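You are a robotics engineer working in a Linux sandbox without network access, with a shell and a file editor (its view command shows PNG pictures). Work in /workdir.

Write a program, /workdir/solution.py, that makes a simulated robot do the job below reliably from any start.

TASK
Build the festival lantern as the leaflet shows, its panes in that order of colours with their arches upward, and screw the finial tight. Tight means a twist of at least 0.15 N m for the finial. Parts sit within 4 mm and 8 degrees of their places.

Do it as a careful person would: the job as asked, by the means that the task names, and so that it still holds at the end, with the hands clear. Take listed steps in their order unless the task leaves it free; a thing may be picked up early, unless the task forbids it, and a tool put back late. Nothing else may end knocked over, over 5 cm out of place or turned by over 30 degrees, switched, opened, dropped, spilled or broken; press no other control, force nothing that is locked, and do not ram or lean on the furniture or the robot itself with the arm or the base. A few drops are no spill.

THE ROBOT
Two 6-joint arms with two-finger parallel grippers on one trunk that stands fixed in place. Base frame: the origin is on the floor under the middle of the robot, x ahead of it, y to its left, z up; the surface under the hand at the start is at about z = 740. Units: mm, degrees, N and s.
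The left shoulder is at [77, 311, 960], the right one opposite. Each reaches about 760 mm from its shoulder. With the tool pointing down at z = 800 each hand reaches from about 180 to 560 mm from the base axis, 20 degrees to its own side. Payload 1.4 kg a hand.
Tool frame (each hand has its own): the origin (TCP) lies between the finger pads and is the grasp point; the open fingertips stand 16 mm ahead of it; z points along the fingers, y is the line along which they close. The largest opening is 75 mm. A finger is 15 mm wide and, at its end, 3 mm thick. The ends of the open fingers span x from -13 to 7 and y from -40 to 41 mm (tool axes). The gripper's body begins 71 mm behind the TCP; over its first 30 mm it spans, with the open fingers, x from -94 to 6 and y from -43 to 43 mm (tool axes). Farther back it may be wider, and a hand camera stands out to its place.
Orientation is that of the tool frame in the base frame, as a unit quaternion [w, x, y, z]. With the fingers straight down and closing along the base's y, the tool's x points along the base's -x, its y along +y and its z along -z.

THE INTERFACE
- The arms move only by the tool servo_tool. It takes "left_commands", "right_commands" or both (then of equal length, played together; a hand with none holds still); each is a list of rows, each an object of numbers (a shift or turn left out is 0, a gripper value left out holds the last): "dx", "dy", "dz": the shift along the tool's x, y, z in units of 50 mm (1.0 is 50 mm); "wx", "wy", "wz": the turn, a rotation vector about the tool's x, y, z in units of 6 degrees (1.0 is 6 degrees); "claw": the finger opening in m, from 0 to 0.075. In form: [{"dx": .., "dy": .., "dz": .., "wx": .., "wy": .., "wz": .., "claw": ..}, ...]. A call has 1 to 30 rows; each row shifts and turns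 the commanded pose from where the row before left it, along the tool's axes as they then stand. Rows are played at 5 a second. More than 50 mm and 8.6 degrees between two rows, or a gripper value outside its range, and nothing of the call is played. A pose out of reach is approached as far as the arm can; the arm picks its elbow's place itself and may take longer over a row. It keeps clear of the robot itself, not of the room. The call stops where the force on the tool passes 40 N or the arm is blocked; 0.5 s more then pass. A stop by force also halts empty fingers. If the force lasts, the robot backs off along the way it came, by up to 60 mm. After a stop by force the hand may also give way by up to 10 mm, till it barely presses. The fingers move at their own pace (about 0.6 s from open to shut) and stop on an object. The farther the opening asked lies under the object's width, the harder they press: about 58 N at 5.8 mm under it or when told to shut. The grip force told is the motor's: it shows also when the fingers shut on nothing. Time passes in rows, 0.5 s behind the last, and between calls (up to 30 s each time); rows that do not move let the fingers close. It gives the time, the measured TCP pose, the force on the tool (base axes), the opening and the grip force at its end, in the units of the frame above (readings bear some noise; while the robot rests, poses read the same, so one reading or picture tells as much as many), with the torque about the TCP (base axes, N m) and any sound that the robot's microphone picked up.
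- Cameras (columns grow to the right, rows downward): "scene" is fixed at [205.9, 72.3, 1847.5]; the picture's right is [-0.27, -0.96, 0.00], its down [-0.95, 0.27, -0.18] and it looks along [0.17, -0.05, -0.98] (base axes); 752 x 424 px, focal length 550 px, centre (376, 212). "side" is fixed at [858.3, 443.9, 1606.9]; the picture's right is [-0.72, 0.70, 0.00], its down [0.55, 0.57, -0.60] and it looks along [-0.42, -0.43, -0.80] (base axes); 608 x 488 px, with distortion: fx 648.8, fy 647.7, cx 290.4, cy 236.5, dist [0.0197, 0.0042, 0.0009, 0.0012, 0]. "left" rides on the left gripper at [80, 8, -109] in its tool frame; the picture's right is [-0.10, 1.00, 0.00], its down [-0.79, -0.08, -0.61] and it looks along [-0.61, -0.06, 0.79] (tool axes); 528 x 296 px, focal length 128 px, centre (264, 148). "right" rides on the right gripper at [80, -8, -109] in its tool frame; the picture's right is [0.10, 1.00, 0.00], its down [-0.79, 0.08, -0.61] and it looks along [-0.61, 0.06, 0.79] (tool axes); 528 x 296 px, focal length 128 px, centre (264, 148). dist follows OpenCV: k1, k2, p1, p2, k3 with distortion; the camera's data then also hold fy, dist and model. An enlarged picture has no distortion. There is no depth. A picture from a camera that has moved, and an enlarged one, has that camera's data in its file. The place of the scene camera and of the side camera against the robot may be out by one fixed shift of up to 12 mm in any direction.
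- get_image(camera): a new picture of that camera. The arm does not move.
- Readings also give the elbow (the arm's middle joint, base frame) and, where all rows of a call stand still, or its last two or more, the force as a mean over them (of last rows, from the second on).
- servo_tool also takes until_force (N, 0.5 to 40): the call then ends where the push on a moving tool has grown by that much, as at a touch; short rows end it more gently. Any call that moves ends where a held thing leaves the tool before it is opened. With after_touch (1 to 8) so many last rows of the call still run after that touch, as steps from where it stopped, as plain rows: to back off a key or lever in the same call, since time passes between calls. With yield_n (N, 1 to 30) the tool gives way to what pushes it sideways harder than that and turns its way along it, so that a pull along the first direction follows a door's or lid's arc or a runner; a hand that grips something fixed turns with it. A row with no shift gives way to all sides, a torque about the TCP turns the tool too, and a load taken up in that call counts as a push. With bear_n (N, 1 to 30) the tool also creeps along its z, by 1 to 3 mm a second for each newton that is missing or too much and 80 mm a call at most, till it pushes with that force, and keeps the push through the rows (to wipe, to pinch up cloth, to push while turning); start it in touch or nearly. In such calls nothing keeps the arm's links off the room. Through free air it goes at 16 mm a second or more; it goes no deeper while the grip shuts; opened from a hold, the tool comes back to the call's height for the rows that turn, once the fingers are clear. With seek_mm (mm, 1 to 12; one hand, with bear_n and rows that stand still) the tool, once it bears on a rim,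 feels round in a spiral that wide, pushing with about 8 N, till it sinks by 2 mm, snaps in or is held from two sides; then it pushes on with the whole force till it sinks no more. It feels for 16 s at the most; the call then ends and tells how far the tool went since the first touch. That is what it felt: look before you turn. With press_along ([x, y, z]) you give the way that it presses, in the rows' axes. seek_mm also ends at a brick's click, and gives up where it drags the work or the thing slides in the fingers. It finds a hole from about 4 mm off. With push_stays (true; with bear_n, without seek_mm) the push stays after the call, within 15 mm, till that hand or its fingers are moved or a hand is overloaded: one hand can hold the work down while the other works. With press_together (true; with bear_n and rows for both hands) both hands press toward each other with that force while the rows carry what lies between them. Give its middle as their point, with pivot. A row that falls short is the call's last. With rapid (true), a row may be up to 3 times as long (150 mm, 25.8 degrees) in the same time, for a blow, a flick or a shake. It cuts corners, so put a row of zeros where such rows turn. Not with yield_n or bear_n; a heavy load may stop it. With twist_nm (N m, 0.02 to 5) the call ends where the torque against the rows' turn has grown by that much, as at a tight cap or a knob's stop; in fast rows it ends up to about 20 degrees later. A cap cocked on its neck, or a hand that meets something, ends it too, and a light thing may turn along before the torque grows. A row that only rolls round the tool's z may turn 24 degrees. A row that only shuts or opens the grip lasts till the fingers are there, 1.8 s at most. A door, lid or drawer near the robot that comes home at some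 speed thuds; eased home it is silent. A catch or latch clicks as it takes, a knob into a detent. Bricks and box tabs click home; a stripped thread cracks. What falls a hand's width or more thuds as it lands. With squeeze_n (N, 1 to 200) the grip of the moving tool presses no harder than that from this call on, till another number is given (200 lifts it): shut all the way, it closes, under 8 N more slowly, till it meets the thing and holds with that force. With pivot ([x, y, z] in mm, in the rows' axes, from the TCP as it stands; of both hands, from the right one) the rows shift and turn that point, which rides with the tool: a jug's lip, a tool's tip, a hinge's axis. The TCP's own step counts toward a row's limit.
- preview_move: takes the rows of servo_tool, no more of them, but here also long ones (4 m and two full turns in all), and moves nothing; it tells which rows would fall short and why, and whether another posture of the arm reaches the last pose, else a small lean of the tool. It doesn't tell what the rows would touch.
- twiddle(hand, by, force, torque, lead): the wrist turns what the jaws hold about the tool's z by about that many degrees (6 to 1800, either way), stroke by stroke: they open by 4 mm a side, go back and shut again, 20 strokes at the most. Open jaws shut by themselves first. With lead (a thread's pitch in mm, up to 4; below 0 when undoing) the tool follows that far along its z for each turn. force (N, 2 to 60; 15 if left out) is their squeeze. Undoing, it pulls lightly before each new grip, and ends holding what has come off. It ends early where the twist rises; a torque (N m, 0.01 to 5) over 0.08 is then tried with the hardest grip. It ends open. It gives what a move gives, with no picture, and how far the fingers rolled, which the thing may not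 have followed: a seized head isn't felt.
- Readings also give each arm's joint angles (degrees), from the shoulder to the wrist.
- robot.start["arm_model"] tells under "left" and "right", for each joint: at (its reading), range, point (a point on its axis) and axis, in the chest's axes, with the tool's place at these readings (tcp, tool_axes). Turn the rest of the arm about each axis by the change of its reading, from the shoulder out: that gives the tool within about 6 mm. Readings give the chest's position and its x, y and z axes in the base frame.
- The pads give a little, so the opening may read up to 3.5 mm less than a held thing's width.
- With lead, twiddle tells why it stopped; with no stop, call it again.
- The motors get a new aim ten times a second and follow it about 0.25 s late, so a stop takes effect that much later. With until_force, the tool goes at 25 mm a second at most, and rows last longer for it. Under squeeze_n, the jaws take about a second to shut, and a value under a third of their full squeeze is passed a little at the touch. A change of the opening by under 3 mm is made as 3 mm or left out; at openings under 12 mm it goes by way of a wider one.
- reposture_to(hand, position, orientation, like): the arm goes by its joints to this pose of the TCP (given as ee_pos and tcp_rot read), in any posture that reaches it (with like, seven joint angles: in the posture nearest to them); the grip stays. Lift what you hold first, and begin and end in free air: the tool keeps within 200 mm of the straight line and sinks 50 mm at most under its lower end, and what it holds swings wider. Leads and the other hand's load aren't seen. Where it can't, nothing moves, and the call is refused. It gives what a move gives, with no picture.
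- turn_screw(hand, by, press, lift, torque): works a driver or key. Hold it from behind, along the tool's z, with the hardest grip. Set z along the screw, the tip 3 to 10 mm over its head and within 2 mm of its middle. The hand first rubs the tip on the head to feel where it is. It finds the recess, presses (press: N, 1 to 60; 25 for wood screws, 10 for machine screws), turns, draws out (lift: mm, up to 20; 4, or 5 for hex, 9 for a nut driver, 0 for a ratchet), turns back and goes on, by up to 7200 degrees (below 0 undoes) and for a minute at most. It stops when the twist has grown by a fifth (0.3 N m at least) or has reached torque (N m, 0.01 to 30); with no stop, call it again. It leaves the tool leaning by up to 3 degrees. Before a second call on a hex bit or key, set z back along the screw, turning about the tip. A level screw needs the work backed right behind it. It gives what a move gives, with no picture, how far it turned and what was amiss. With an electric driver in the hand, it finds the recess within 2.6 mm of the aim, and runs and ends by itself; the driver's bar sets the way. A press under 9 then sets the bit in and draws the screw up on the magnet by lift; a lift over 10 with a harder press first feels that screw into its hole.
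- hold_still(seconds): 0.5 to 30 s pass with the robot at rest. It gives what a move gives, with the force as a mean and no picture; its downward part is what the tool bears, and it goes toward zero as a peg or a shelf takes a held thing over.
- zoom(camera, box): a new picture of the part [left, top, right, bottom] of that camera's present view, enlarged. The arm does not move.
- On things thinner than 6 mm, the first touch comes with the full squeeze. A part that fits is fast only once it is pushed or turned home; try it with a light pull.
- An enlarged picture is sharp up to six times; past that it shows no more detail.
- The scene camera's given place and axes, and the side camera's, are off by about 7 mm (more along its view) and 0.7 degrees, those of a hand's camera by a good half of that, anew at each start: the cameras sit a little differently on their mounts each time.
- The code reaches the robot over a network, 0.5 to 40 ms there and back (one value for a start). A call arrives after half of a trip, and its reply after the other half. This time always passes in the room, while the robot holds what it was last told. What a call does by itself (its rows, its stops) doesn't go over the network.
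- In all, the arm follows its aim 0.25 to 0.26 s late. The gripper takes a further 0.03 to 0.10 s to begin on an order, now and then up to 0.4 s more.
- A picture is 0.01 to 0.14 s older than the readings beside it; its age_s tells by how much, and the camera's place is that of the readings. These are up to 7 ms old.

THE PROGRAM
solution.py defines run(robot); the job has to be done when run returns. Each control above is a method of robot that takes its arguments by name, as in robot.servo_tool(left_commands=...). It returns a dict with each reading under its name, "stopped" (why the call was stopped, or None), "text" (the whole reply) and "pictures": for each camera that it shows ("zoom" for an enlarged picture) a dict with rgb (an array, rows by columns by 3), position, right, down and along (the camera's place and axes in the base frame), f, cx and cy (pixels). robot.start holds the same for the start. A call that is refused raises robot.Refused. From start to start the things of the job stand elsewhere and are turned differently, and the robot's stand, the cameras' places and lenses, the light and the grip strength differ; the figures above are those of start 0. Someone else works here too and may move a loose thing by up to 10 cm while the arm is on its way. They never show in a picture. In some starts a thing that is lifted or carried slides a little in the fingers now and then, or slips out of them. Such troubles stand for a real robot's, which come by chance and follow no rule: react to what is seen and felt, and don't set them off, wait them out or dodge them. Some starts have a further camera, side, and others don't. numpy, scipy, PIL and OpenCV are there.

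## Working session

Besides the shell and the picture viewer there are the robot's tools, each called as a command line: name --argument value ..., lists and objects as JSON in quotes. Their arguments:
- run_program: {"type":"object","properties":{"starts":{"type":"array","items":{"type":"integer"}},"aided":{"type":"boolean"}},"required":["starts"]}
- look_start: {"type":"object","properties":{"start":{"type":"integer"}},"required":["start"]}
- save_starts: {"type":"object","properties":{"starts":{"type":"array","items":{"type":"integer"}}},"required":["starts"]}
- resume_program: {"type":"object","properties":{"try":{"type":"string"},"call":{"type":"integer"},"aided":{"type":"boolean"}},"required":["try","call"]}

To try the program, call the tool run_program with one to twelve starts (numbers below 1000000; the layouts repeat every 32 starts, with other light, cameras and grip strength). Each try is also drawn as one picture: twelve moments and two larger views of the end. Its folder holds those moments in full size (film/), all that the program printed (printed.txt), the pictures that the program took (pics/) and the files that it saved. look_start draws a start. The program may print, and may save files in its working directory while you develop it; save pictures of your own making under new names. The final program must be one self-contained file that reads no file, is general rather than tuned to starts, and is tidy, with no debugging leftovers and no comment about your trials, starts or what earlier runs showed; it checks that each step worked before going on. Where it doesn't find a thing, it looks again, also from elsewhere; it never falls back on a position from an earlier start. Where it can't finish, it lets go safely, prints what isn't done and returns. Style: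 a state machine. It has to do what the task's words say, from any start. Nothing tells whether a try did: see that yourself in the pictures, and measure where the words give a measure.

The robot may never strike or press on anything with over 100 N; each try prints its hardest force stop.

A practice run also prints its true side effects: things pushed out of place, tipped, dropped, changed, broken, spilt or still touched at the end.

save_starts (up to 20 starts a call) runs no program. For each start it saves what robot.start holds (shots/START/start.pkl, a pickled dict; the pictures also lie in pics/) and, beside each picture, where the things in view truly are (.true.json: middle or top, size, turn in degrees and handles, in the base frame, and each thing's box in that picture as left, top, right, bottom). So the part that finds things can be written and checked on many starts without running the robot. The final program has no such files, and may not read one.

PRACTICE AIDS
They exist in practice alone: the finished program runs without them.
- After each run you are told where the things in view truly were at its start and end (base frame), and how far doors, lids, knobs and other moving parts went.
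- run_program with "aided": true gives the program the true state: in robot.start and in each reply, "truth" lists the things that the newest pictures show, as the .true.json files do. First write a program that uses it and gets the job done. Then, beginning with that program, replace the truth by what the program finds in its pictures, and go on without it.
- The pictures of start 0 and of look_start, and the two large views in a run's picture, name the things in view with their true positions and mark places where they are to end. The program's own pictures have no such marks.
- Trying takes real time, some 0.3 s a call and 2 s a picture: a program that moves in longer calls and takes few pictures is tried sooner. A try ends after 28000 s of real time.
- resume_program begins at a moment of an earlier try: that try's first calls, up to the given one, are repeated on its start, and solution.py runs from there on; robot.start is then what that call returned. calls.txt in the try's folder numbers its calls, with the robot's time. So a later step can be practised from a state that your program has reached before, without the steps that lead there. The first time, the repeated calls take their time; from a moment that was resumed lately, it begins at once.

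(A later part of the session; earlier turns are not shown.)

View /workdir/v/a.png

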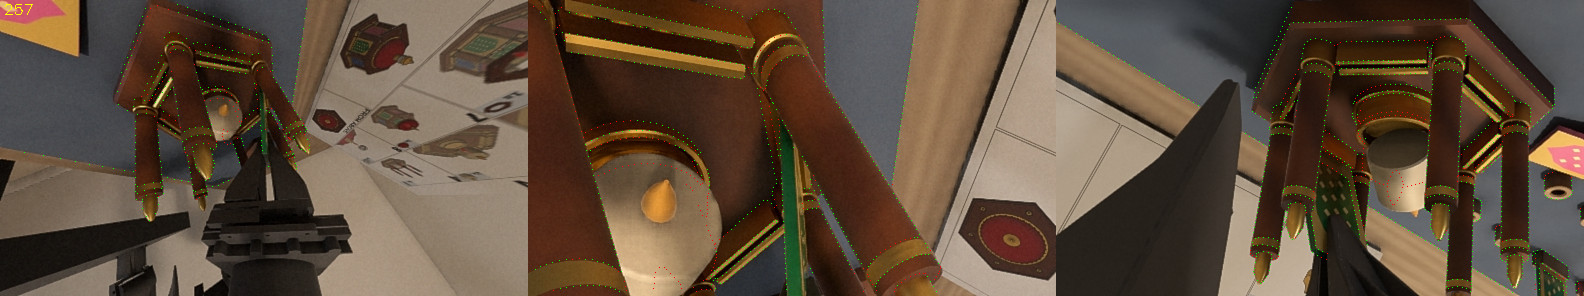

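```bash
cd /workdir; wc -l src/*.py; cat src/k_job.py | sed -n 1,420p
```

```text
    22 src/a_head.py
   112 src/b2_colours.py
   118 src/b_geom.py
   154 src/c_solids.py
   197 src/d_vision.py
    84 src/e_kit.py
    56 src/f_linkage.py
   393 src/g_find.py
   245 src/h_arm.py
    78 src/i_room.py
   418 src/j_plan.py
   762 src/k_job.py
  2639 total


# ---------------------------------------------------------------------------- the job

class State(enum.Enum):
    (SURVEY, CHOOSE, EXAMINE, PLAN, FETCH, CARRY, FIT, RELEASE, CHECK, THREAD, TUG, REACH, REGRIP, RUN_DOWN, TIGHTEN,
     RECOVER, SEARCH, NUDGE, FINISH, GIVE_UP, END) = range(21)


@dataclasses.dataclass(eq=False)
class Step:
    """What the leaflet asks for at one spot, and the part that sits there."""
    name: str
    spot: Spot
    part: Part = None
    delays: int = 0     # how often it has been left for later

    @property
    def turn(self):
        """Sorts the steps as the leaflet does, and among pillars or panes puts those last that have been left."""
        kind = 'pane' if self.name in PANE_COLOURS else self.name
        return ('holder', 'candle', 'pillar', 'pane', 'ring', 'dome', 'bead', 'finial').index(kind), self.delays


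def leaflet(room, shoulder):
    """The steps in the leaflet's order. Among pillars and among panes, those farthest from a shoulder come first."""
    def far_first(steps):
        return sorted(steps, key=lambda step: -norm(step.spot.T[:2, 3] - shoulder[:2]))

    base, kit = room.base, {part.name: part for part in room.parts}
    pillars = [Step('pillar', Spot(pose(polar(SOCKET_RADIUS, angle, FLOOR_Z)), 12, 0.2, base)) for angle in range(30, 360, 60)]
    panes = [Step(PANE_COLOURS[angle // 60 % 3], Spot(spun(angle, polar(SLOT_RADIUS, angle, FLOOR_Z)), 12, 0.4, base,
                                                      [[15 * UP, polar(aside, angle, 19)] for aside in (18, -18)]))
             for angle in range(0, 360, 60)]
    return [Step('holder', Spot(pose(FLOOR_Z * UP), 4.4, 0.5, base)),
            Step('candle', Spot(pose(8 * UP), 8, 0.5, kit['holder'])),
            *far_first(pillars), *far_first(panes),
            Step('ring', Spot(pose(106 * UP), 16, 1.5, base)),
            Step('dome', Spot(pose(5 * UP), 7, 1.2, kit['ring'])),
            Step('bead', Spot(pose(68 * UP), 22, 0.4, kit['dome'])),
            Step('finial', Spot(pose(88.6 * UP), 0, 0.3, kit['dome']))]


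class Job:
    LOOSE = ('dome', 'ring', 'candle', 'holder', 'bead', 'finial')
    PATIENCE = 14   # how many setbacks one step may have
    SEATED = 82.5   # the finial's height on the dome when it is down on the bead
    TIGHT = 0.24    # N m: what the leaflet asks for, and a share for the joints' friction
    LIGHT_PUSH, FIRM_PUSH = 6.0, 22.0   # N: they keep the dome from turning along with the finial
    LOOSE_HOLD = 3.0    # N: in this squeeze a pane can swing upright between the pads
    SEEMING_LEAN = 0.007    # how far an upright pillar seems to lean toward the camera right over it
    SEAT_PUSH = 3.5     # N: it keeps a pillar down in its socket while the fingers let go

    def __init__(self, robot):
        self.robot = robot
        self.arms = [Arm(robot, side) for side in ('left', 'right')]
        self.overhead = Eye(robot, 'scene')
        self.room = self.steps = self.step = self.part = None
        self.arm = self.witness = None          # the arm that works, and the other one if it looks on
        self.take = self.put = self.asides = None
        self.doubtful, self.blanks = [], []     # parts that have to be looked for, and places where one was not found
        self.setbacks = self.misfits = self.progress = 0
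        self.hold = self.ends = None            # how the hand holds the finial, and how far it can swing round it
        self.angle, self.trim, self.heights, self.dragged = 0.0, np.zeros(3), [], False

    def run(self, state=State.SURVEY):
        last_resort = {State.GIVE_UP: State.FINISH, State.FINISH: State.END}
        while state is not State.END:
            if self.setbacks > self.PATIENCE and state not in last_resort:
                state = State.GIVE_UP
            try:
                state = getattr(self, state.name.lower())()
            except (Setback, self.robot.Refused, ArithmeticError, ValueError) as setback:
                print(f'Setback: {setback}')
                self.setbacks += 1
                state = last_resort.get(state, State.RECOVER)

    # looking

    def scene(self, *without):
        return self.room.scene(*without) + [body for arm in self.arms for body in (arm.tool, arm.eye.body)]

    def onlookers(self, arm, point):
        """The arms whose cameras have a near view of a point: this one, and the other if it watches the lantern."""
        return [arm] + [self.witness] * (self.witness not in (None, arm) and norm(point[:2]) < 130)

    def observe(self, arm, focus, radius, parts=None, coarse=False, wobble=1.0):
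        """Looks through the hands' cameras, and corrects the poses of the hands and of some parts."""
        parts, base = parts or {}, self.room.base
        doubt, scene, onlookers = arm.doubt(wobble), self.scene(), self.onlookers(arm, focus)
        marks = self.room.fixtures + [part for part in self.room.parts if part.steady and part not in parts]
        views = [arm.eye.look()] + [each.eye.zoom(focus, radius) for each in onlookers]
        pixels = math.sqrt(np.trace(doubt[:3, :3])) + 3 * math.sqrt(np.trace(doubt[3:, 3:]))
        Match(views[:1], scene, {arm.tool: doubt}, [each for each in (24, 16, 10, 6) if each < 3 * pixels] + [4], marks)
        if coarse:
            Match(views[1:], scene, parts, [20, 14, 9], list(parts), 4.0)
        match = Match(views[:1], scene, {base: [1, 1, 0.01, 0.01, 0.01, 1]}, [4], [base])
        if match.support()[1] < 0.6 and sum(len(edges.index) for edges in match.edges) > 10:
            blame(views[0], scene, marks, {base: [15, 15, 0.01, 0.01, 0.01, 8], arm.tool: [5, 5, 5, 1, 1, 1]})
        free = {arm.tool: doubt, base: [0.5, 0.5, 0.01, 0.01, 0.01, 0.3], **parts}
        free.update({each.tool: [0.2, 0.2, 0.2, 0.04, 0.04, 0.04] for each in onlookers[1:]})
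        match = Match(views, scene, free, [7, 5, 4], marks + list(parts))
        arm.learn(arm.tool.T, match.doubt(arm.tool))
        return views, match

    def calibrate(self, arm):
        """Finds where a hand's camera sits, from the fingertips, and gets a first idea of the arm's faults."""
        for place, tilt, swing in (((370, 200, 960), 25, 0), ((400, 130, 930), 35, 25), ((380, 200, 920), 15, -20)):
            self.travel(arm, self.posture(arm, place, tilt, swing), 50)
            if arm.ready or arm.find_fingertips():
                self.observe(arm, np.zeros(3), 110)
        if not arm.ready:
            raise Setback(f'the {arm.side} camera does not show the fingers')

    def sight(self, part, shift):
        """Looks at a resting part that may be off by so much."""
        if part.steady:
            doubt = part.doubt((0.25, 0.25, 0.1), 0.6, about=np.zeros(3))
        elif part.perched:
            doubt = part.doubt((shift, shift, 0.4), 0.6, 1.5)
        else:
            doubt = part.doubt((shift, shift, 0.25), 0.15, 2 * shift)
        views, match = self.observe(self.arm, part.centre, part.radius + 22 + 3 * shift, {part: doubt}, shift >= 3)
        others = self.scene(part)
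        if belied(part, views[1], others) if part.steady else not borne_out(part, match, views[1:], others):
            raise Setback(f'the {part.name} is not where it was')

    def watch(self, wobble=1.0):
        """Looks at the part in the hand, and at what it goes onto. Gives its shift from its seat."""
        arm, part, bearer, before = self.arm, self.part, self.put.spot.parent, self.part.T
        onlookers, near = self.onlookers(arm, part.centre), norm(part.world[:3, 3] - self.put.seat[:3, 3]) < 60
        parts = {part: part.doubt_in_hand(1.2 * len(onlookers))}
        while isinstance(bearer, Part) and near:
            parts[bearer] = bearer.doubt((0.7, 0.7, 0.1), 0.1)
            bearer = bearer.parent
        _, match = self.observe(arm, part.world[:3, 3], max(40, 0.8 * part.radius + 15), parts, wobble=wobble)
        if not arm.grips(self.put.grip.width):
            raise Setback(f'the {part.name} has left the fingers')
        faint = part.name == 'bead' or (self.put.grip.width < 10 and len(onlookers) == 1)   # white on white, or edge on
        if not faint and (match.support(part)[1] < 0.6 or part.slide_from(before) > 2):
            views = [each.eye.zoom(part.centre, part.radius + 25) for each in onlookers]
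            if not find_in_hand(views, part, self.scene(part), before):
                part.T = before
                if near and (self.put.spot.mouth or self.put.spot.parent):
                    self.misfits += 1
                    raise Setback(f'the {part.name} is not to be seen in the hand')
            if part.slide_from(before) > 7:
                raise Setback(f'the {part.name} has slid in the fingers')
        return part.world[:3, 3] - self.put.seat[:3, 3]

    def lift(self):
        """How high the highest point of the held part's foot is over its seat."""
        height = self.watch(2)[2]
        return height + self.part.half_width * norm(np.cross(self.part.world[:3, 2], self.put.seat[:3, 2]))

    def take_stock(self, view):
        """Notes the parts that a view does not show where they ought to be, as far as a hand can still get at them."""
        roofed = any(step.part for step in self.steps if step.name == 'ring')
        for part in self.room.parts:
            covered = (roofed and part.parent) or any(other.parent is part for other in self.room.parts)
            if not covered and part not in self.doubtful + [self.part] and belied(part, view, self.scene(part)):
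                self.doubtful.append(part)

    def overview(self):
        """Enlarged pictures of the table from above, with the arms out of the way."""
        for arm in self.arms:
            self.park(arm)
        self.overhead.look()
        middles = (-40, 230), (-40, -60), (-40, -350), (190, -350), (190, 150), (-40, -560)
        return [self.overhead.zoom((x, y, 20), 215) for x, y in middles]

    def vantages(self):
        """Further sets of pictures of the table, from the hands' cameras in one place after another."""
        for arm, place in itertools.product(self.arms[::-1], ((430, 130, 1020), (450, 400, 1000), (300, 150, 1020))):
            self.employ(arm)
            self.travel(arm, self.posture(arm, place, 15), 75)
            self.observe(arm, np.zeros(3), 110, wobble=3)
            x, y, _ = arm.eye.body.world[:3, 3]
            yield [arm.eye.zoom((x + ahead, y + aside, 0), 130) for ahead in (20, 220) for aside in (-110, 110)]

    def locate(self, part, overview):
        """Searches the whole table for a part."""
        ruled_out = [a for a, b in itertools.combinations(self.blanks, 2) if norm(a - b) < 15]
        for views in itertools.chain([overview], self.vantages()):
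            if find_part(views, part, self.scene(part), ruled_out):
                return
        self.blanks = []
        self.setbacks += 4
        raise Setback(f'the {part.name} is not to be seen')

    # moving

    def posture(self, arm, place, tilt, swing=0):
        """The joint angles for a place in the robot's frame (on the arm's own side), with the hand tilted outward."""
        place = np.multiply(place, [1, arm.outward, 1])
        rotation = turn([0, 0, heading(place - arm.linkage.root) - swing * arm.outward]) @ DOWN @ turn([0, -tilt, 0])
        return arm.linkage.solve(pose(place, rotation)) + arm.faults[:6]

    def partner(self, arm):
        return self.arms[arm is self.arms[0]]

    def travel(self, arm, joints, gap=None):
        way = route(self.room, arm, joints, arm.gap if gap is None else max(gap, arm.gap))
        if arm is self.arm and self.witness and arm.distance(way, self.witness) < ELBOW_ROOM:
            self.park(self.witness)
        arm.follow(way, gap)

    def park(self, arm):
        joints = self.posture(arm, (190, 500, 1000), 0)
        if arm is self.witness:
            self.witness = None
        if np.abs(joints - arm.joints).max() > 6:
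            self.travel(arm, joints)

    def employ(self, arm):
        """Makes an arm the one that works."""
        for each in self.arms:
            if not each.ready:
                self.park(self.partner(each))
                self.calibrate(each)
        if arm is not self.arm:
            self.park(self.partner(arm))
            self.arm, self.witness = arm, None

    def post_witness(self):
        """Brings the other hand's camera to where it sees the work from the side."""
        other = self.partner(self.arm)
        joints = None if self.witness else lookout(self.room, other, self.arm)
        if joints is not None:
            self.travel(other, joints, 75)
            for wobble in (3, 1):
                self.observe(other, np.zeros(3), 110, wobble=wobble)
            self.witness = other

    def bring(self, shift, free=True, push=0.0):
        """Moves the held part to a shift from its seat. The hand turns only where that is worth it."""
        arm, goal = self.arm, shifted(self.put.seat, shift)
        if not free or apart(goal, self.part.world)[1] < 0.8:
            arm.glide(shifted(arm.tool.T, (goal - self.part.world)[:3, 3]), 4, free, push)
        else:
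            arm.glide(goal @ inverse(self.part.T), 4, free, push)

    def steer(self, shift, within):
        """Brings the held part to a shift from its seat, and corrects it by sight."""
        off = np.zeros(3)
        for k in range(7):
            self.bring(shift + 0.3 * off * (k > 1))
            off = self.watch(2) - shift
            if norm(off[:2]) < within and abs(off[2]) < 2:
                break

    def restance(self, stance, spot, grip=None):
        stance = Planner(self.room, self.arms, self.part, True).stance(stance.arm, grip or stance.grip, spot)
        if not stance:
            raise Setback(f'the hand has no room for the {self.part.name}')
        return stance

    def source(self, part):
        """The spot that a part is taken from."""
        spot = self.step.spot
        if norm(part.world[:3, 3] - spot.world[:3, 3]) < spot.mouth + 5:
            return Spot(part.world, spot.mouth, ways=spot.ways if spot.slot else None)
        standing = part.name in PANE_COLOURS + ('pillar',) and part.world[2, 2] > 0.9
        return Spot(part.world, 12 * standing, swivels=part.name == 'pillar' and abs(part.world[2, 2]) < 0.5)

    def holding(self):
        """The grip as it truly is."""
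        return dataclasses.replace(self.put.grip, T=inverse(self.part.T))

    def book(self, spot):
        """Notes that the part sits at a spot."""
        part = self.part
        part.T = spot.nearest(part)
        doubt = part.doubt((spot.play, spot.play, 0.1), 2 if part.name in PANE_COLOURS else 0.15, 1, np.zeros(3))
        views, _ = self.observe(self.arm, part.centre, part.radius + 20, {part: doubt})
        part.steady, part.known, part.perched = True, True, False
        part.attach(spot.parent)
        for step in self.steps:
            if step.spot is spot:
                step.part = part
        self.take_stock(views[0])

    def unbook(self, part):
        """Notes that it is no longer sure where a part is."""
        part.attach(None)
        part.steady = part.known = False
        for step in self.steps:
            if step.part is part:
                step.part = None

    def open_spots(self, part):
        """The spots in the lantern and the stands that would take a part."""
        return [step.spot for step in self.steps if step.name == part.name and not step.part] + free_stands(self.room, part)

    # the states

    def survey(self):
        eye, seen = self.overhead, self.overhead.body.T
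        eye.body.T = inverse(find_board(eye.look(), 749)) @ seen
        self.settle_board(seen)
        views = self.overview()
        Match([eye.wide], self.room.scene(), {eye.body: [25, 25, 25, 1.5, 1.5, 1.5]}, [14, 8, 5])
        Match(views, self.room.scene(), {eye.body: [10, 10, 10, 0.6, 0.6, 0.6]}, [6, 4])
        self.settle_board(seen)
        for T in PANE_STANDS:
            panes = [Part(colour, T, True) for colour in PANE_COLOURS]
            self.room.parts.append(max(panes, key=lambda pane: evidence(views[:1], pane, self.room.fixtures)[0]))
        loose = [Part(name) for name in self.LOOSE]
        for part in loose:
            if find_part(views, part, self.scene()):
                self.room.parts.append(part)
        for part in loose:
            if part not in self.room.parts:
                self.locate(part, [])
                self.room.parts.append(part)
        self.steps = leaflet(self.room, carry(self.arms[0].foot, self.arms[0].linkage.root))
        return State.CHOOSE

    def settle_board(self, seen):
        board = seen @ inverse(self.overhead.body.T)
        board = spun(heading(board[:3, 0]), board[:3, 3])
        self.room = Room(board, find_leaflet(self.overhead.wide))
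        self.room.parts = [Part('pillar', T, True) for T in PILLAR_STANDS]
        for arm in self.arms:
            arm.board = board
            arm.locate()

    def choose(self):
        if self.doubtful:
            self.part = self.doubtful.pop(0)
            return State.EXAMINE
        done = sum(step.part is not None for step in self.steps)
        if done > self.progress:
            self.progress, self.setbacks = done, max(0, self.setbacks - 5)
        step = min((step for step in self.steps if step.part is None), key=lambda step: step.turn, default=None)
        if step is not self.step:
            self.step, self.part, self.take, self.misfits = step, None, None, 0
            self.asides, self.room.mishaps = itertools.cycle((0, 0, 1.2, -1.2, 2.2, -2.2)), []
        return State.PLAN if step else State.FINISH

    def examine(self):
        """Works out from two sides how the part lies."""
        part, views = self.part, []
        self.unbook(part)
        place = part.centre
        arms = sorted(self.arms, key=lambda arm: norm(carry(arm.foot, arm.linkage.root) - place) - 70 * (arm is self.arm))
        arm, posts = max(((arm, viewpoints(self.room, arm, part)) for arm in arms), key=lambda pair: len(pair[1]))
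        self.employ(arm)
        for joints in sorted(posts, key=lambda joints: np.abs(joints - arm.joints).max()):
            self.travel(arm, joints)
            wide, near, *_ = self.observe(arm, place, part.radius + 32, wobble=2)[0]
            self.take_stock(wide)
            views.append(near.kept())
        spots = [spot for spot in self.open_spots(part) if norm(carry(spot.world, part.middle) - place) < 45]
        if not (views and find_near(views, part, self.room.scene(part), [spot.world for spot in spots])):
            self.blanks.append(place)
            self.setbacks += 1
            return State.SEARCH
        part.known, self.blanks = True, []
        for spot in spots:
            if spot.holds(part):
                self.book(spot)
        if part.name == self.step.name == 'finial' and norm((part.world - self.step.spot.world)[:3, 3] * [2, 2, 1]) < 9:
            part.attach(self.step.spot.parent)
            return State.REACH
        return State.CHOOSE

    def plan(self):
        goal = self.step.spot
        if self.arm and self.arm.load:
            held = dataclasses.replace(self.put, grip=self.holding(), cost=0.0)
            _, _, put = Planner(self.room, self.arms, self.part, True).next_move([held], goal, self.misfits < 2)
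            if not put:
                raise Setback(f'the {self.part.name} cannot be put anywhere as it is held')
            self.put = put
            return State.CARRY
        used = [step.part for step in self.steps]
        parts = sorted((part for part in self.room.parts if part.name == self.step.name and part not in used),
                       key=lambda part: part.known + part.steady * (1000 + part.T[0, 3] + 0.1 * part.T[1, 3]))
        if not parts[0].known:
            self.part = parts[0]
            return State.EXAMINE
        best = (np.inf, None, None)
        for k, part in enumerate(part for part in parts if part.known):
            if best[1] and (k > 1 or not self.part.steady):
                break
            for part.T in part.guises():
                planner = Planner(self.room, self.arms, part)
                move = planner.next_move(planner.takes(self.source(part)), goal)
                if move[0] < best[0] - 1:
                    best, self.part, guise = move, part, part.T
        if best[0] > 3 * DETOUR:
            self.step.delays += 1
            if self.step.delays == 1:
                return State.CHOOSE
        if not best[1]:
            self.part = parts[0]
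            return State.NUDGE
        _, self.take, self.put = best
        self.part.T, self.misfits = guise, 0
        return State.FETCH

    def fetch(self):
        arm, part, grip, self.hold = self.take.arm, self.part, self.take.grip, None
        self.employ(arm)
        near = arm.joints_for(shifted(self.take.tool, self.take.back))
        above = raised(arm, near, 40)
        self.travel(arm, near if above is None else above, self.take.opening)
        self.sight(part, 5 if part.steady else 3)
        take = self.take = self.restance(self.take, self.source(part))
        self.travel(arm, arm.joints_for(shifted(take.tool, take.back)))
        hold = take.offset @ grip.T
        self.sight(part, 1.5)
        for _ in range(6):
            arm.glide(part.world @ hold)
            self.sight(part, 1)
            off = to_step(inverse(part.world @ hold) @ arm.tool.T)
            if abs(off[1]) < 0.8 and norm(off[:3]) < 1.8:
                break
        if grip.scrape:
```

```bash
cd /workdir; cat src/k_job.py | sed -n 420,1000p
```

```text
        if grip.scrape:
            arm.glide(shifted(part.world @ hold, -2.5 * UP), 4, False)
        arm.shut(grip.squeeze)
        if not arm.grips(grip.width):
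            arm.open(take.opening)
            arm.glide(shifted(arm.tool.T, take.back))
            raise Setback(f'the fingers have missed the {part.name}')
        part.T = part.T @ take.offset
        part.attach(arm.tool)
        part.T = part.pinched(part.T, inverse(grip.T))
        arm.load, part.steady, part.perched, part.known = part, False, False, False
        start = arm.tool.T
        for shift in take.way:
            arm.glide(shifted(start, shift), 5, shift is take.way[-1])
        self.watch()
        return State.CARRY

    def carry(self):
        put = self.put = self.restance(self.put, self.put.spot, self.holding())
        self.travel(self.arm, self.arm.joints_for(shifted(put.tool, put.way[-1])))
        if put.spot.parent:
            self.post_witness()
        self.watch()
        return State.FIT

    def fit(self):
        put, mouth = self.put, self.put.spot.mouth
        trial, leans = max(mouth - 4, 0), put.home.any()
        if put.spot.slot:
            self.steer(put.way[-1], 1.0)
        for _ in range(6):
            aside = next(self.asides) if mouth else 0
            sight = unit((self.part.world - self.arm.eye.body.world)[:3, 3] * [1, 1, 0])
            self.steer(put.way[0] + aside * sight, 0.9 if put.spot.parent or mouth else 3)
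            if not mouth:
                break
            if leans:
                self.arm.shut(self.LOOSE_HOLD)
            self.bring(trial * UP + aside * sight, False)
            if self.lift() < (trial + mouth) / 2 + 0.4:
                break
        else:
            self.misfits += 1
            raise Setback(f'the {self.part.name} does not go in')
        if leans:
            self.bring(put.home + 5 * UP, False)
        if self.part.name == 'pillar' and mouth:
            self.bring(-0.7 * UP, False, self.SEAT_PUSH)
        else:
            self.bring(put.home - 1.8 * UP * (put.seat[2, 3] < 50), False)
        if mouth and not leans and self.lift() > 2.8:
            self.misfits += 1
            raise Setback(f'the {self.part.name} does not go home')
        return State.RELEASE

    def straighten(self):
        """Stands a seated pillar upright, for one that is let go leaning rocks and may jump from its socket."""
        arm, part, seat = self.arm, self.part, self.put.seat[:3, 3]
        for k in range(7):
            held = carry(part.world, 70 * UP)
            part.attach(None)
            part.T = pose(seat, swing_onto(part.T[:3, 2], held - seat) @ part.T[:3, :3])
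            self.observe(arm, part.centre, part.radius + 10, {part: part.doubt((0.25, 0.25, 0.15), 2, 0.1, np.zeros(3))}, wobble=2)
            away = unit((seat - arm.eye.body.world[:3, 3]) * [1, 1, 0])
            axis, rotation = unit(part.T[:3, 2] + self.SEEMING_LEAN * away), part.T[:3, :3]
            part.attach(arm.tool)
            if angle_between(axis, UP) < 0.4 + 0.07 * k:
                break
            arm.glide(pose(seat - 0.7 * UP, swing_onto(axis, UP) @ rotation) @ inverse(part.T), 4, False, self.SEAT_PUSH)

    def sway(self):
        """How far the roof stands off the middle of the base."""
        ring = next(part for part in self.room.parts if part.name == 'ring')
        return (ring.world - self.room.base.world)[:3, 3] * [1, 1, 0]

    def unsway(self):
        """Moves the hand till it no longer holds the roof aside, which makes the pillars lean."""
        for _ in range(5):
            if norm(self.sway()) < 1.8:
                break
            self.arm.glide(shifted(self.arm.tool.T, -self.sway()), 4, False)
            self.watch(2) if self.arm.load else self.watch_roof()

    def release(self):
        arm, part, put = self.arm, self.part, self.put
        if part.name == 'finial' and put.spot is self.step.spot:
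            return State.THREAD
        if part.name == 'pillar' and put.spot.mouth:
            self.straighten()
        if put.seat[2, 3] > 50:
            self.unsway()
        arm.load = None
        part.attach(None)
        part.T = put.spot.nearest(part)
        arm.open(put.opening)
        arm.glide(shifted(arm.tool.T, put.back), 8)
        return State.CHECK

    def check(self):
        part, spot = self.part, self.put.spot
        self.setbacks += 0.5 * (spot is not self.step.spot)
        if not spot.mouth:
            return State.EXAMINE
        views, match = self.observe(self.arm, part.centre, part.radius + 20, {part: part.doubt((1, 1, 2), 4)}, wobble=3)
        if not (borne_out(part, match, views[1:], self.scene(part)) and spot.holds(part)):
            part.T = spot.world
            self.take_stock(views[0])
            raise Setback(f'the {part.name} does not sit in its place')
        self.book(spot)
        return State.CHOOSE

    def stroke(self, angles, push=0.0, free=False):
        """Swings the hand through these angles about the lantern's axis, ending with this push."""
        centre = self.room.base.world[:3, 3] * [1, 1, 0] + self.part.world[2, 3] * UP + self.trim
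        way = self.arm.joints_for(np.array([spun(angle, centre) @ self.hold for angle in angles]))
        self.arm.follow(list(way), free=free, push=push)
        self.angle = angles[-1]

    def swing(self, goal, push=0.0, free=False):
        self.stroke(np.linspace(self.angle, goal, math.ceil(abs(goal - self.angle) / 6 + 0.01) + 1)[1:], push, free)

    def watch_roof(self):
        """Looks at the finial on its stud, and at how the roof is swayed and twisted. Tells whether the finial shows."""
        finial = self.part
        dome, ring = finial.parent, finial.parent.parent
        finial.T = pose(finial.T[2, 3] * UP)
        parts = {finial: finial.doubt((0.3, 0.3, 0.8), 0.5), dome: dome.doubt((0.4, 0.4, 0.1), 0.1),
                 ring: ring.doubt((1.2, 1.2, 0.1), 0.1, 2.5)}
        return self.observe(self.arm, finial.world[:3, 3] - 15 * UP, 60, parts, wobble=2)[1].shows(finial)

    def centre_roof(self):
        """Looks, and trims the hand's way so that it does not hold the roof aside."""
        self.watch_roof()
        self.trim = self.trim - 0.6 * self.sway()

    def twist(self):
        """How far the roof is turned against the base."""
        return wrap(heading(self.part.parent.parent.T[:3, 0]), 60)

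    def ease(self):
        """Lets the roof come back to the middle and square, takes the push off and opens the fingers."""
        for _ in range(6):
            if self.twist() > -2.5:
                break
            self.swing(self.angle + min(5, -self.twist()), self.arm.push)
            self.centre_roof()
        self.trim = np.zeros(3)
        for _ in range(4):
            self.stroke([self.angle] * math.ceil(self.arm.push / 3 + 1))
            self.centre_roof()
            if norm(self.sway()) < 2.2:
                break
        self.arm.open(STROKE_OPENING)
        self.trim = np.zeros(3)

    def thread(self):
        """Starts the thread, in the grip that has brought the finial."""
        arm, part, dome = self.arm, self.part, self.put.spot.parent
        self.park(self.partner(arm))
        self.hold = pose(rotation=swing_onto(part.world[:3, 2], UP) @ part.world[:3, :3]) @ inverse(part.T)
        self.angle, self.trim = 0.0, (dome.world - self.room.base.world)[:3, 3] * [1, 1, 0]
        low, high = swing_range(self.room, arm, self.put.seat[:3, 3], self.hold, self.LIGHT_PUSH)
        self.stroke([0, 0], self.LIGHT_PUSH / 2)
        self.swing(np.clip(low + 60, 0, high), self.LIGHT_PUSH / 2)
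        self.swing(low, self.LIGHT_PUSH)
        self.stroke([low] * 2)
        return State.TUG

    def tug(self):
        """Tries with a light pull whether the finial has caught the thread, for then the dome comes along."""
        arm, part, dome = self.arm, self.part, self.put.spot.parent
        self.post_witness()
        self.observe(arm, dome.centre, 70, {dome: dome.doubt((2, 2, 0.1), 0.1), part: part.doubt_in_hand(1.5)}, wobble=3)
        start, seated = arm.tool.T, dome.T
        for pull in (5, 9):
            arm.glide(shifted(start, pull * UP), 4, False)
            self.observe(arm, dome.centre, 70, {dome: dome.doubt((1, 1, 3), 1)}, True, 2)
            rise, dome.T = dome.T[2, 3] - seated[2, 3], seated
            if rise > 0.4 * pull:
                break
        else:
            self.hold, self.misfits = None, self.misfits + 1
            raise Setback('the finial has not caught the thread')
        arm.glide(start, 4, False)
        arm.load, self.heights, self.dragged = None, [], False
        part.attach(dome)
        self.watch_roof()
        self.unsway()
        arm.open(STROKE_OPENING)
        return State.REACH

    def reach(self):
        """Brings the hand that has the longest stroke to the finial."""
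        self.step_back()
        arms = [self.arm, self.partner(self.arm)]
        arm, self.hold, *self.ends = best_strokes(self.room, arms, self.part.world[:3, 3], self.FIRM_PUSH)
        self.employ(arm)
        self.angle, self.trim = 0.0, np.zeros(3)
        T = pose(self.part.world[:3, 3]) @ self.hold
        self.travel(arm, arm.joints_for(shifted(T, 36 * unit(0.5 * UP - T[:3, 2]))), STROKE_OPENING)
        self.observe(arm, self.part.centre, 60, wobble=3)
        if not self.watch_roof():
            self.part.attach(None)
            raise Setback('the finial is not on its stud')
        arm.glide(pose(self.part.world[:3, 3]) @ self.hold)
        return State.REGRIP

    def step_back(self):
        """Takes the open hand away from the finial."""
        T = self.arm.tool.T
        if norm(T[:3, 3] - self.part.centre) < 30:
            self.arm.glide(shifted(T, 32 * unit(0.5 * UP - T[:3, 2])))

    def regrip(self):
        arm, part = self.arm, self.part
        if len(self.heights) > 50:
            return State.GIVE_UP
        self.swing(self.ends[1], free=True)
        for _ in range(4):
            if not self.watch_roof():
                raise Setback('the finial is not to be seen')
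            goal = spun(self.angle, part.world[:3, 3]) @ self.hold
            if apart(arm.tool.T, goal)[0] < 1.8:
                break
            arm.glide(goal)
        self.heights.append(part.T[2, 3])
        down = self.dragged and np.mean(self.heights[-2:]) < self.SEATED + 1.5
        stalled = len(self.heights) > 7 and np.mean(self.heights[-7:-4]) - np.mean(self.heights[-3:]) < 0.4
        arm.shut(45 if down or stalled else 25)
        if not arm.grips(self.put.grip.width):
            raise Setback('the fingers have missed the finial')
        return State.TIGHTEN if down or stalled else State.RUN_DOWN

    def run_down(self):
        self.stroke([self.angle] * 2, self.LIGHT_PUSH)
        self.swing(self.ends[0], self.LIGHT_PUSH)
        self.centre_roof()
        self.dragged = self.twist() < -2
        self.ease()
        return State.REGRIP

    def tighten(self):
        arm, torques = self.arm, [0.0]
        for push in np.linspace(0, self.FIRM_PUSH, 4)[1:]:
            self.stroke([self.angle] * 3, push)
            self.centre_roof()
        while self.angle > self.ends[0] and min(torques[-2:]) < self.TIGHT:
            self.swing(max(self.angle - (12 if torques[-1] < 0.15 else 6), self.ends[0]), self.FIRM_PUSH)
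            self.centre_roof()
            torques.append(arm.twist_about(self.part.world[:3, 3]) * (self.twist() < -1.5))
        self.ease()
        if min(torques[-2:]) < self.TIGHT:
            return State.REGRIP
        print(f'The finial is tight: {np.mean(torques[-2:]):.2f} N m.')
        self.step_back()
        self.step.part = self.part
        return State.CHOOSE

    def recover(self):
        arm, part = self.arm, self.part
        if not self.steps:
            return State.SURVEY
        if not arm or not part:
            return State.CHOOSE
        self.room.mishaps.append(arm.tool.T)
        if part.name == 'finial' and part.rides_on(self.room.base):
            arm.follow([arm.joints] * 4, free=False)
            arm.open(STROKE_OPENING)
            return State.REACH
        if arm.load and not arm.grips(self.put.grip.width):
            arm.load = self.hold = None
            part.attach(None)
            self.robot.hold_still(seconds=2)
            seats = [each.seat for each in (self.put, self.take) if norm((part.T - each.seat)[:2, 3]) < 12]
            part.T = seats[0] if seats else part.resting(part.centre, part.T[:3, :3])
            return State.EXAMINE if seats else State.SEARCH
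        if not arm.load:
            return State.EXAMINE
        if self.hold is not None:
            return State.TUG
        off = part.world[:3, 3] - self.put.seat[:3, 3]
        if norm(off[:2]) < 10 + norm(self.put.home) and off[2] < self.put.way[-1][2]:
            start = shifted(arm.tool.T, -off[2] * UP)
            with contextlib.suppress(Setback):
                for shift in self.put.way:
                    arm.glide(shifted(start, shift), 5, False)
        if self.put.home.any():
            arm.shut(self.put.grip.squeeze)
        return State.PLAN

    def search(self):
        """Looks for the part all over the table."""
        self.locate(self.part, self.overview())
        return State.EXAMINE

    def nudge(self):
        """Pushes a part that no hand can take to where one can."""
        part = self.part
        nudge = None if part.steady else Planner(self.room, self.arms, part).best_nudge()
        if not nudge:
            raise Setback(f'no hand can bring the {part.name} to its place')
        arm, start, shift, outcome = nudge
        back = 32 * unit(UP - start[:3, 2])
        self.employ(arm)
        arm.shut(15)
        self.travel(arm, arm.joints_for(shifted(start, back)))
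        self.sight(part, 1.5)
        arm.glide(shifted(start, 4 * UP))
        self.observe(arm, part.centre, part.radius + 25)
        arm.glide(start, 4, False)
        arm.glide(shifted(start, shift), 5, False)
        part.T = outcome
        arm.glide(shifted(arm.tool.T, back - 5 * unit(shift)))
        self.setbacks += 1
        return State.EXAMINE

    def give_up(self):
        """Sets down what the hand holds."""
        arm = self.arm
        if arm and arm.load:
            planner = Planner(self.room, self.arms, self.part)
            put = next(filter(None, (planner.stance(arm, self.holding(), rest) for rest in planner.rests())), None)
            with contextlib.suppress(Setback):
                if put:
                    self.travel(arm, arm.joints_for(shifted(put.tool, put.way[-1])))
            arm.play([shifted(arm.aim, -10 * k * UP) for k in range(1, 30)], until_force=6)
            arm.load = None
            self.part.attach(None)
        if arm:
            arm.open(min(arm.gap + 14, 75))
            arm.glide(shifted(arm.tool.T, 30 * unit(UP - arm.tool.T[:3, 2])))
        return State.FINISH

    def finish(self):
        missing = [step.name for step in self.steps if step.part is None] if self.steps else ['the whole lantern']
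        print('Not done: ' + ', '.join(missing) if missing else 'The lantern is built.')
        for arm in self.arms:
            self.park(arm)
        return State.END


def run(robot):
    Job(robot).run()
```

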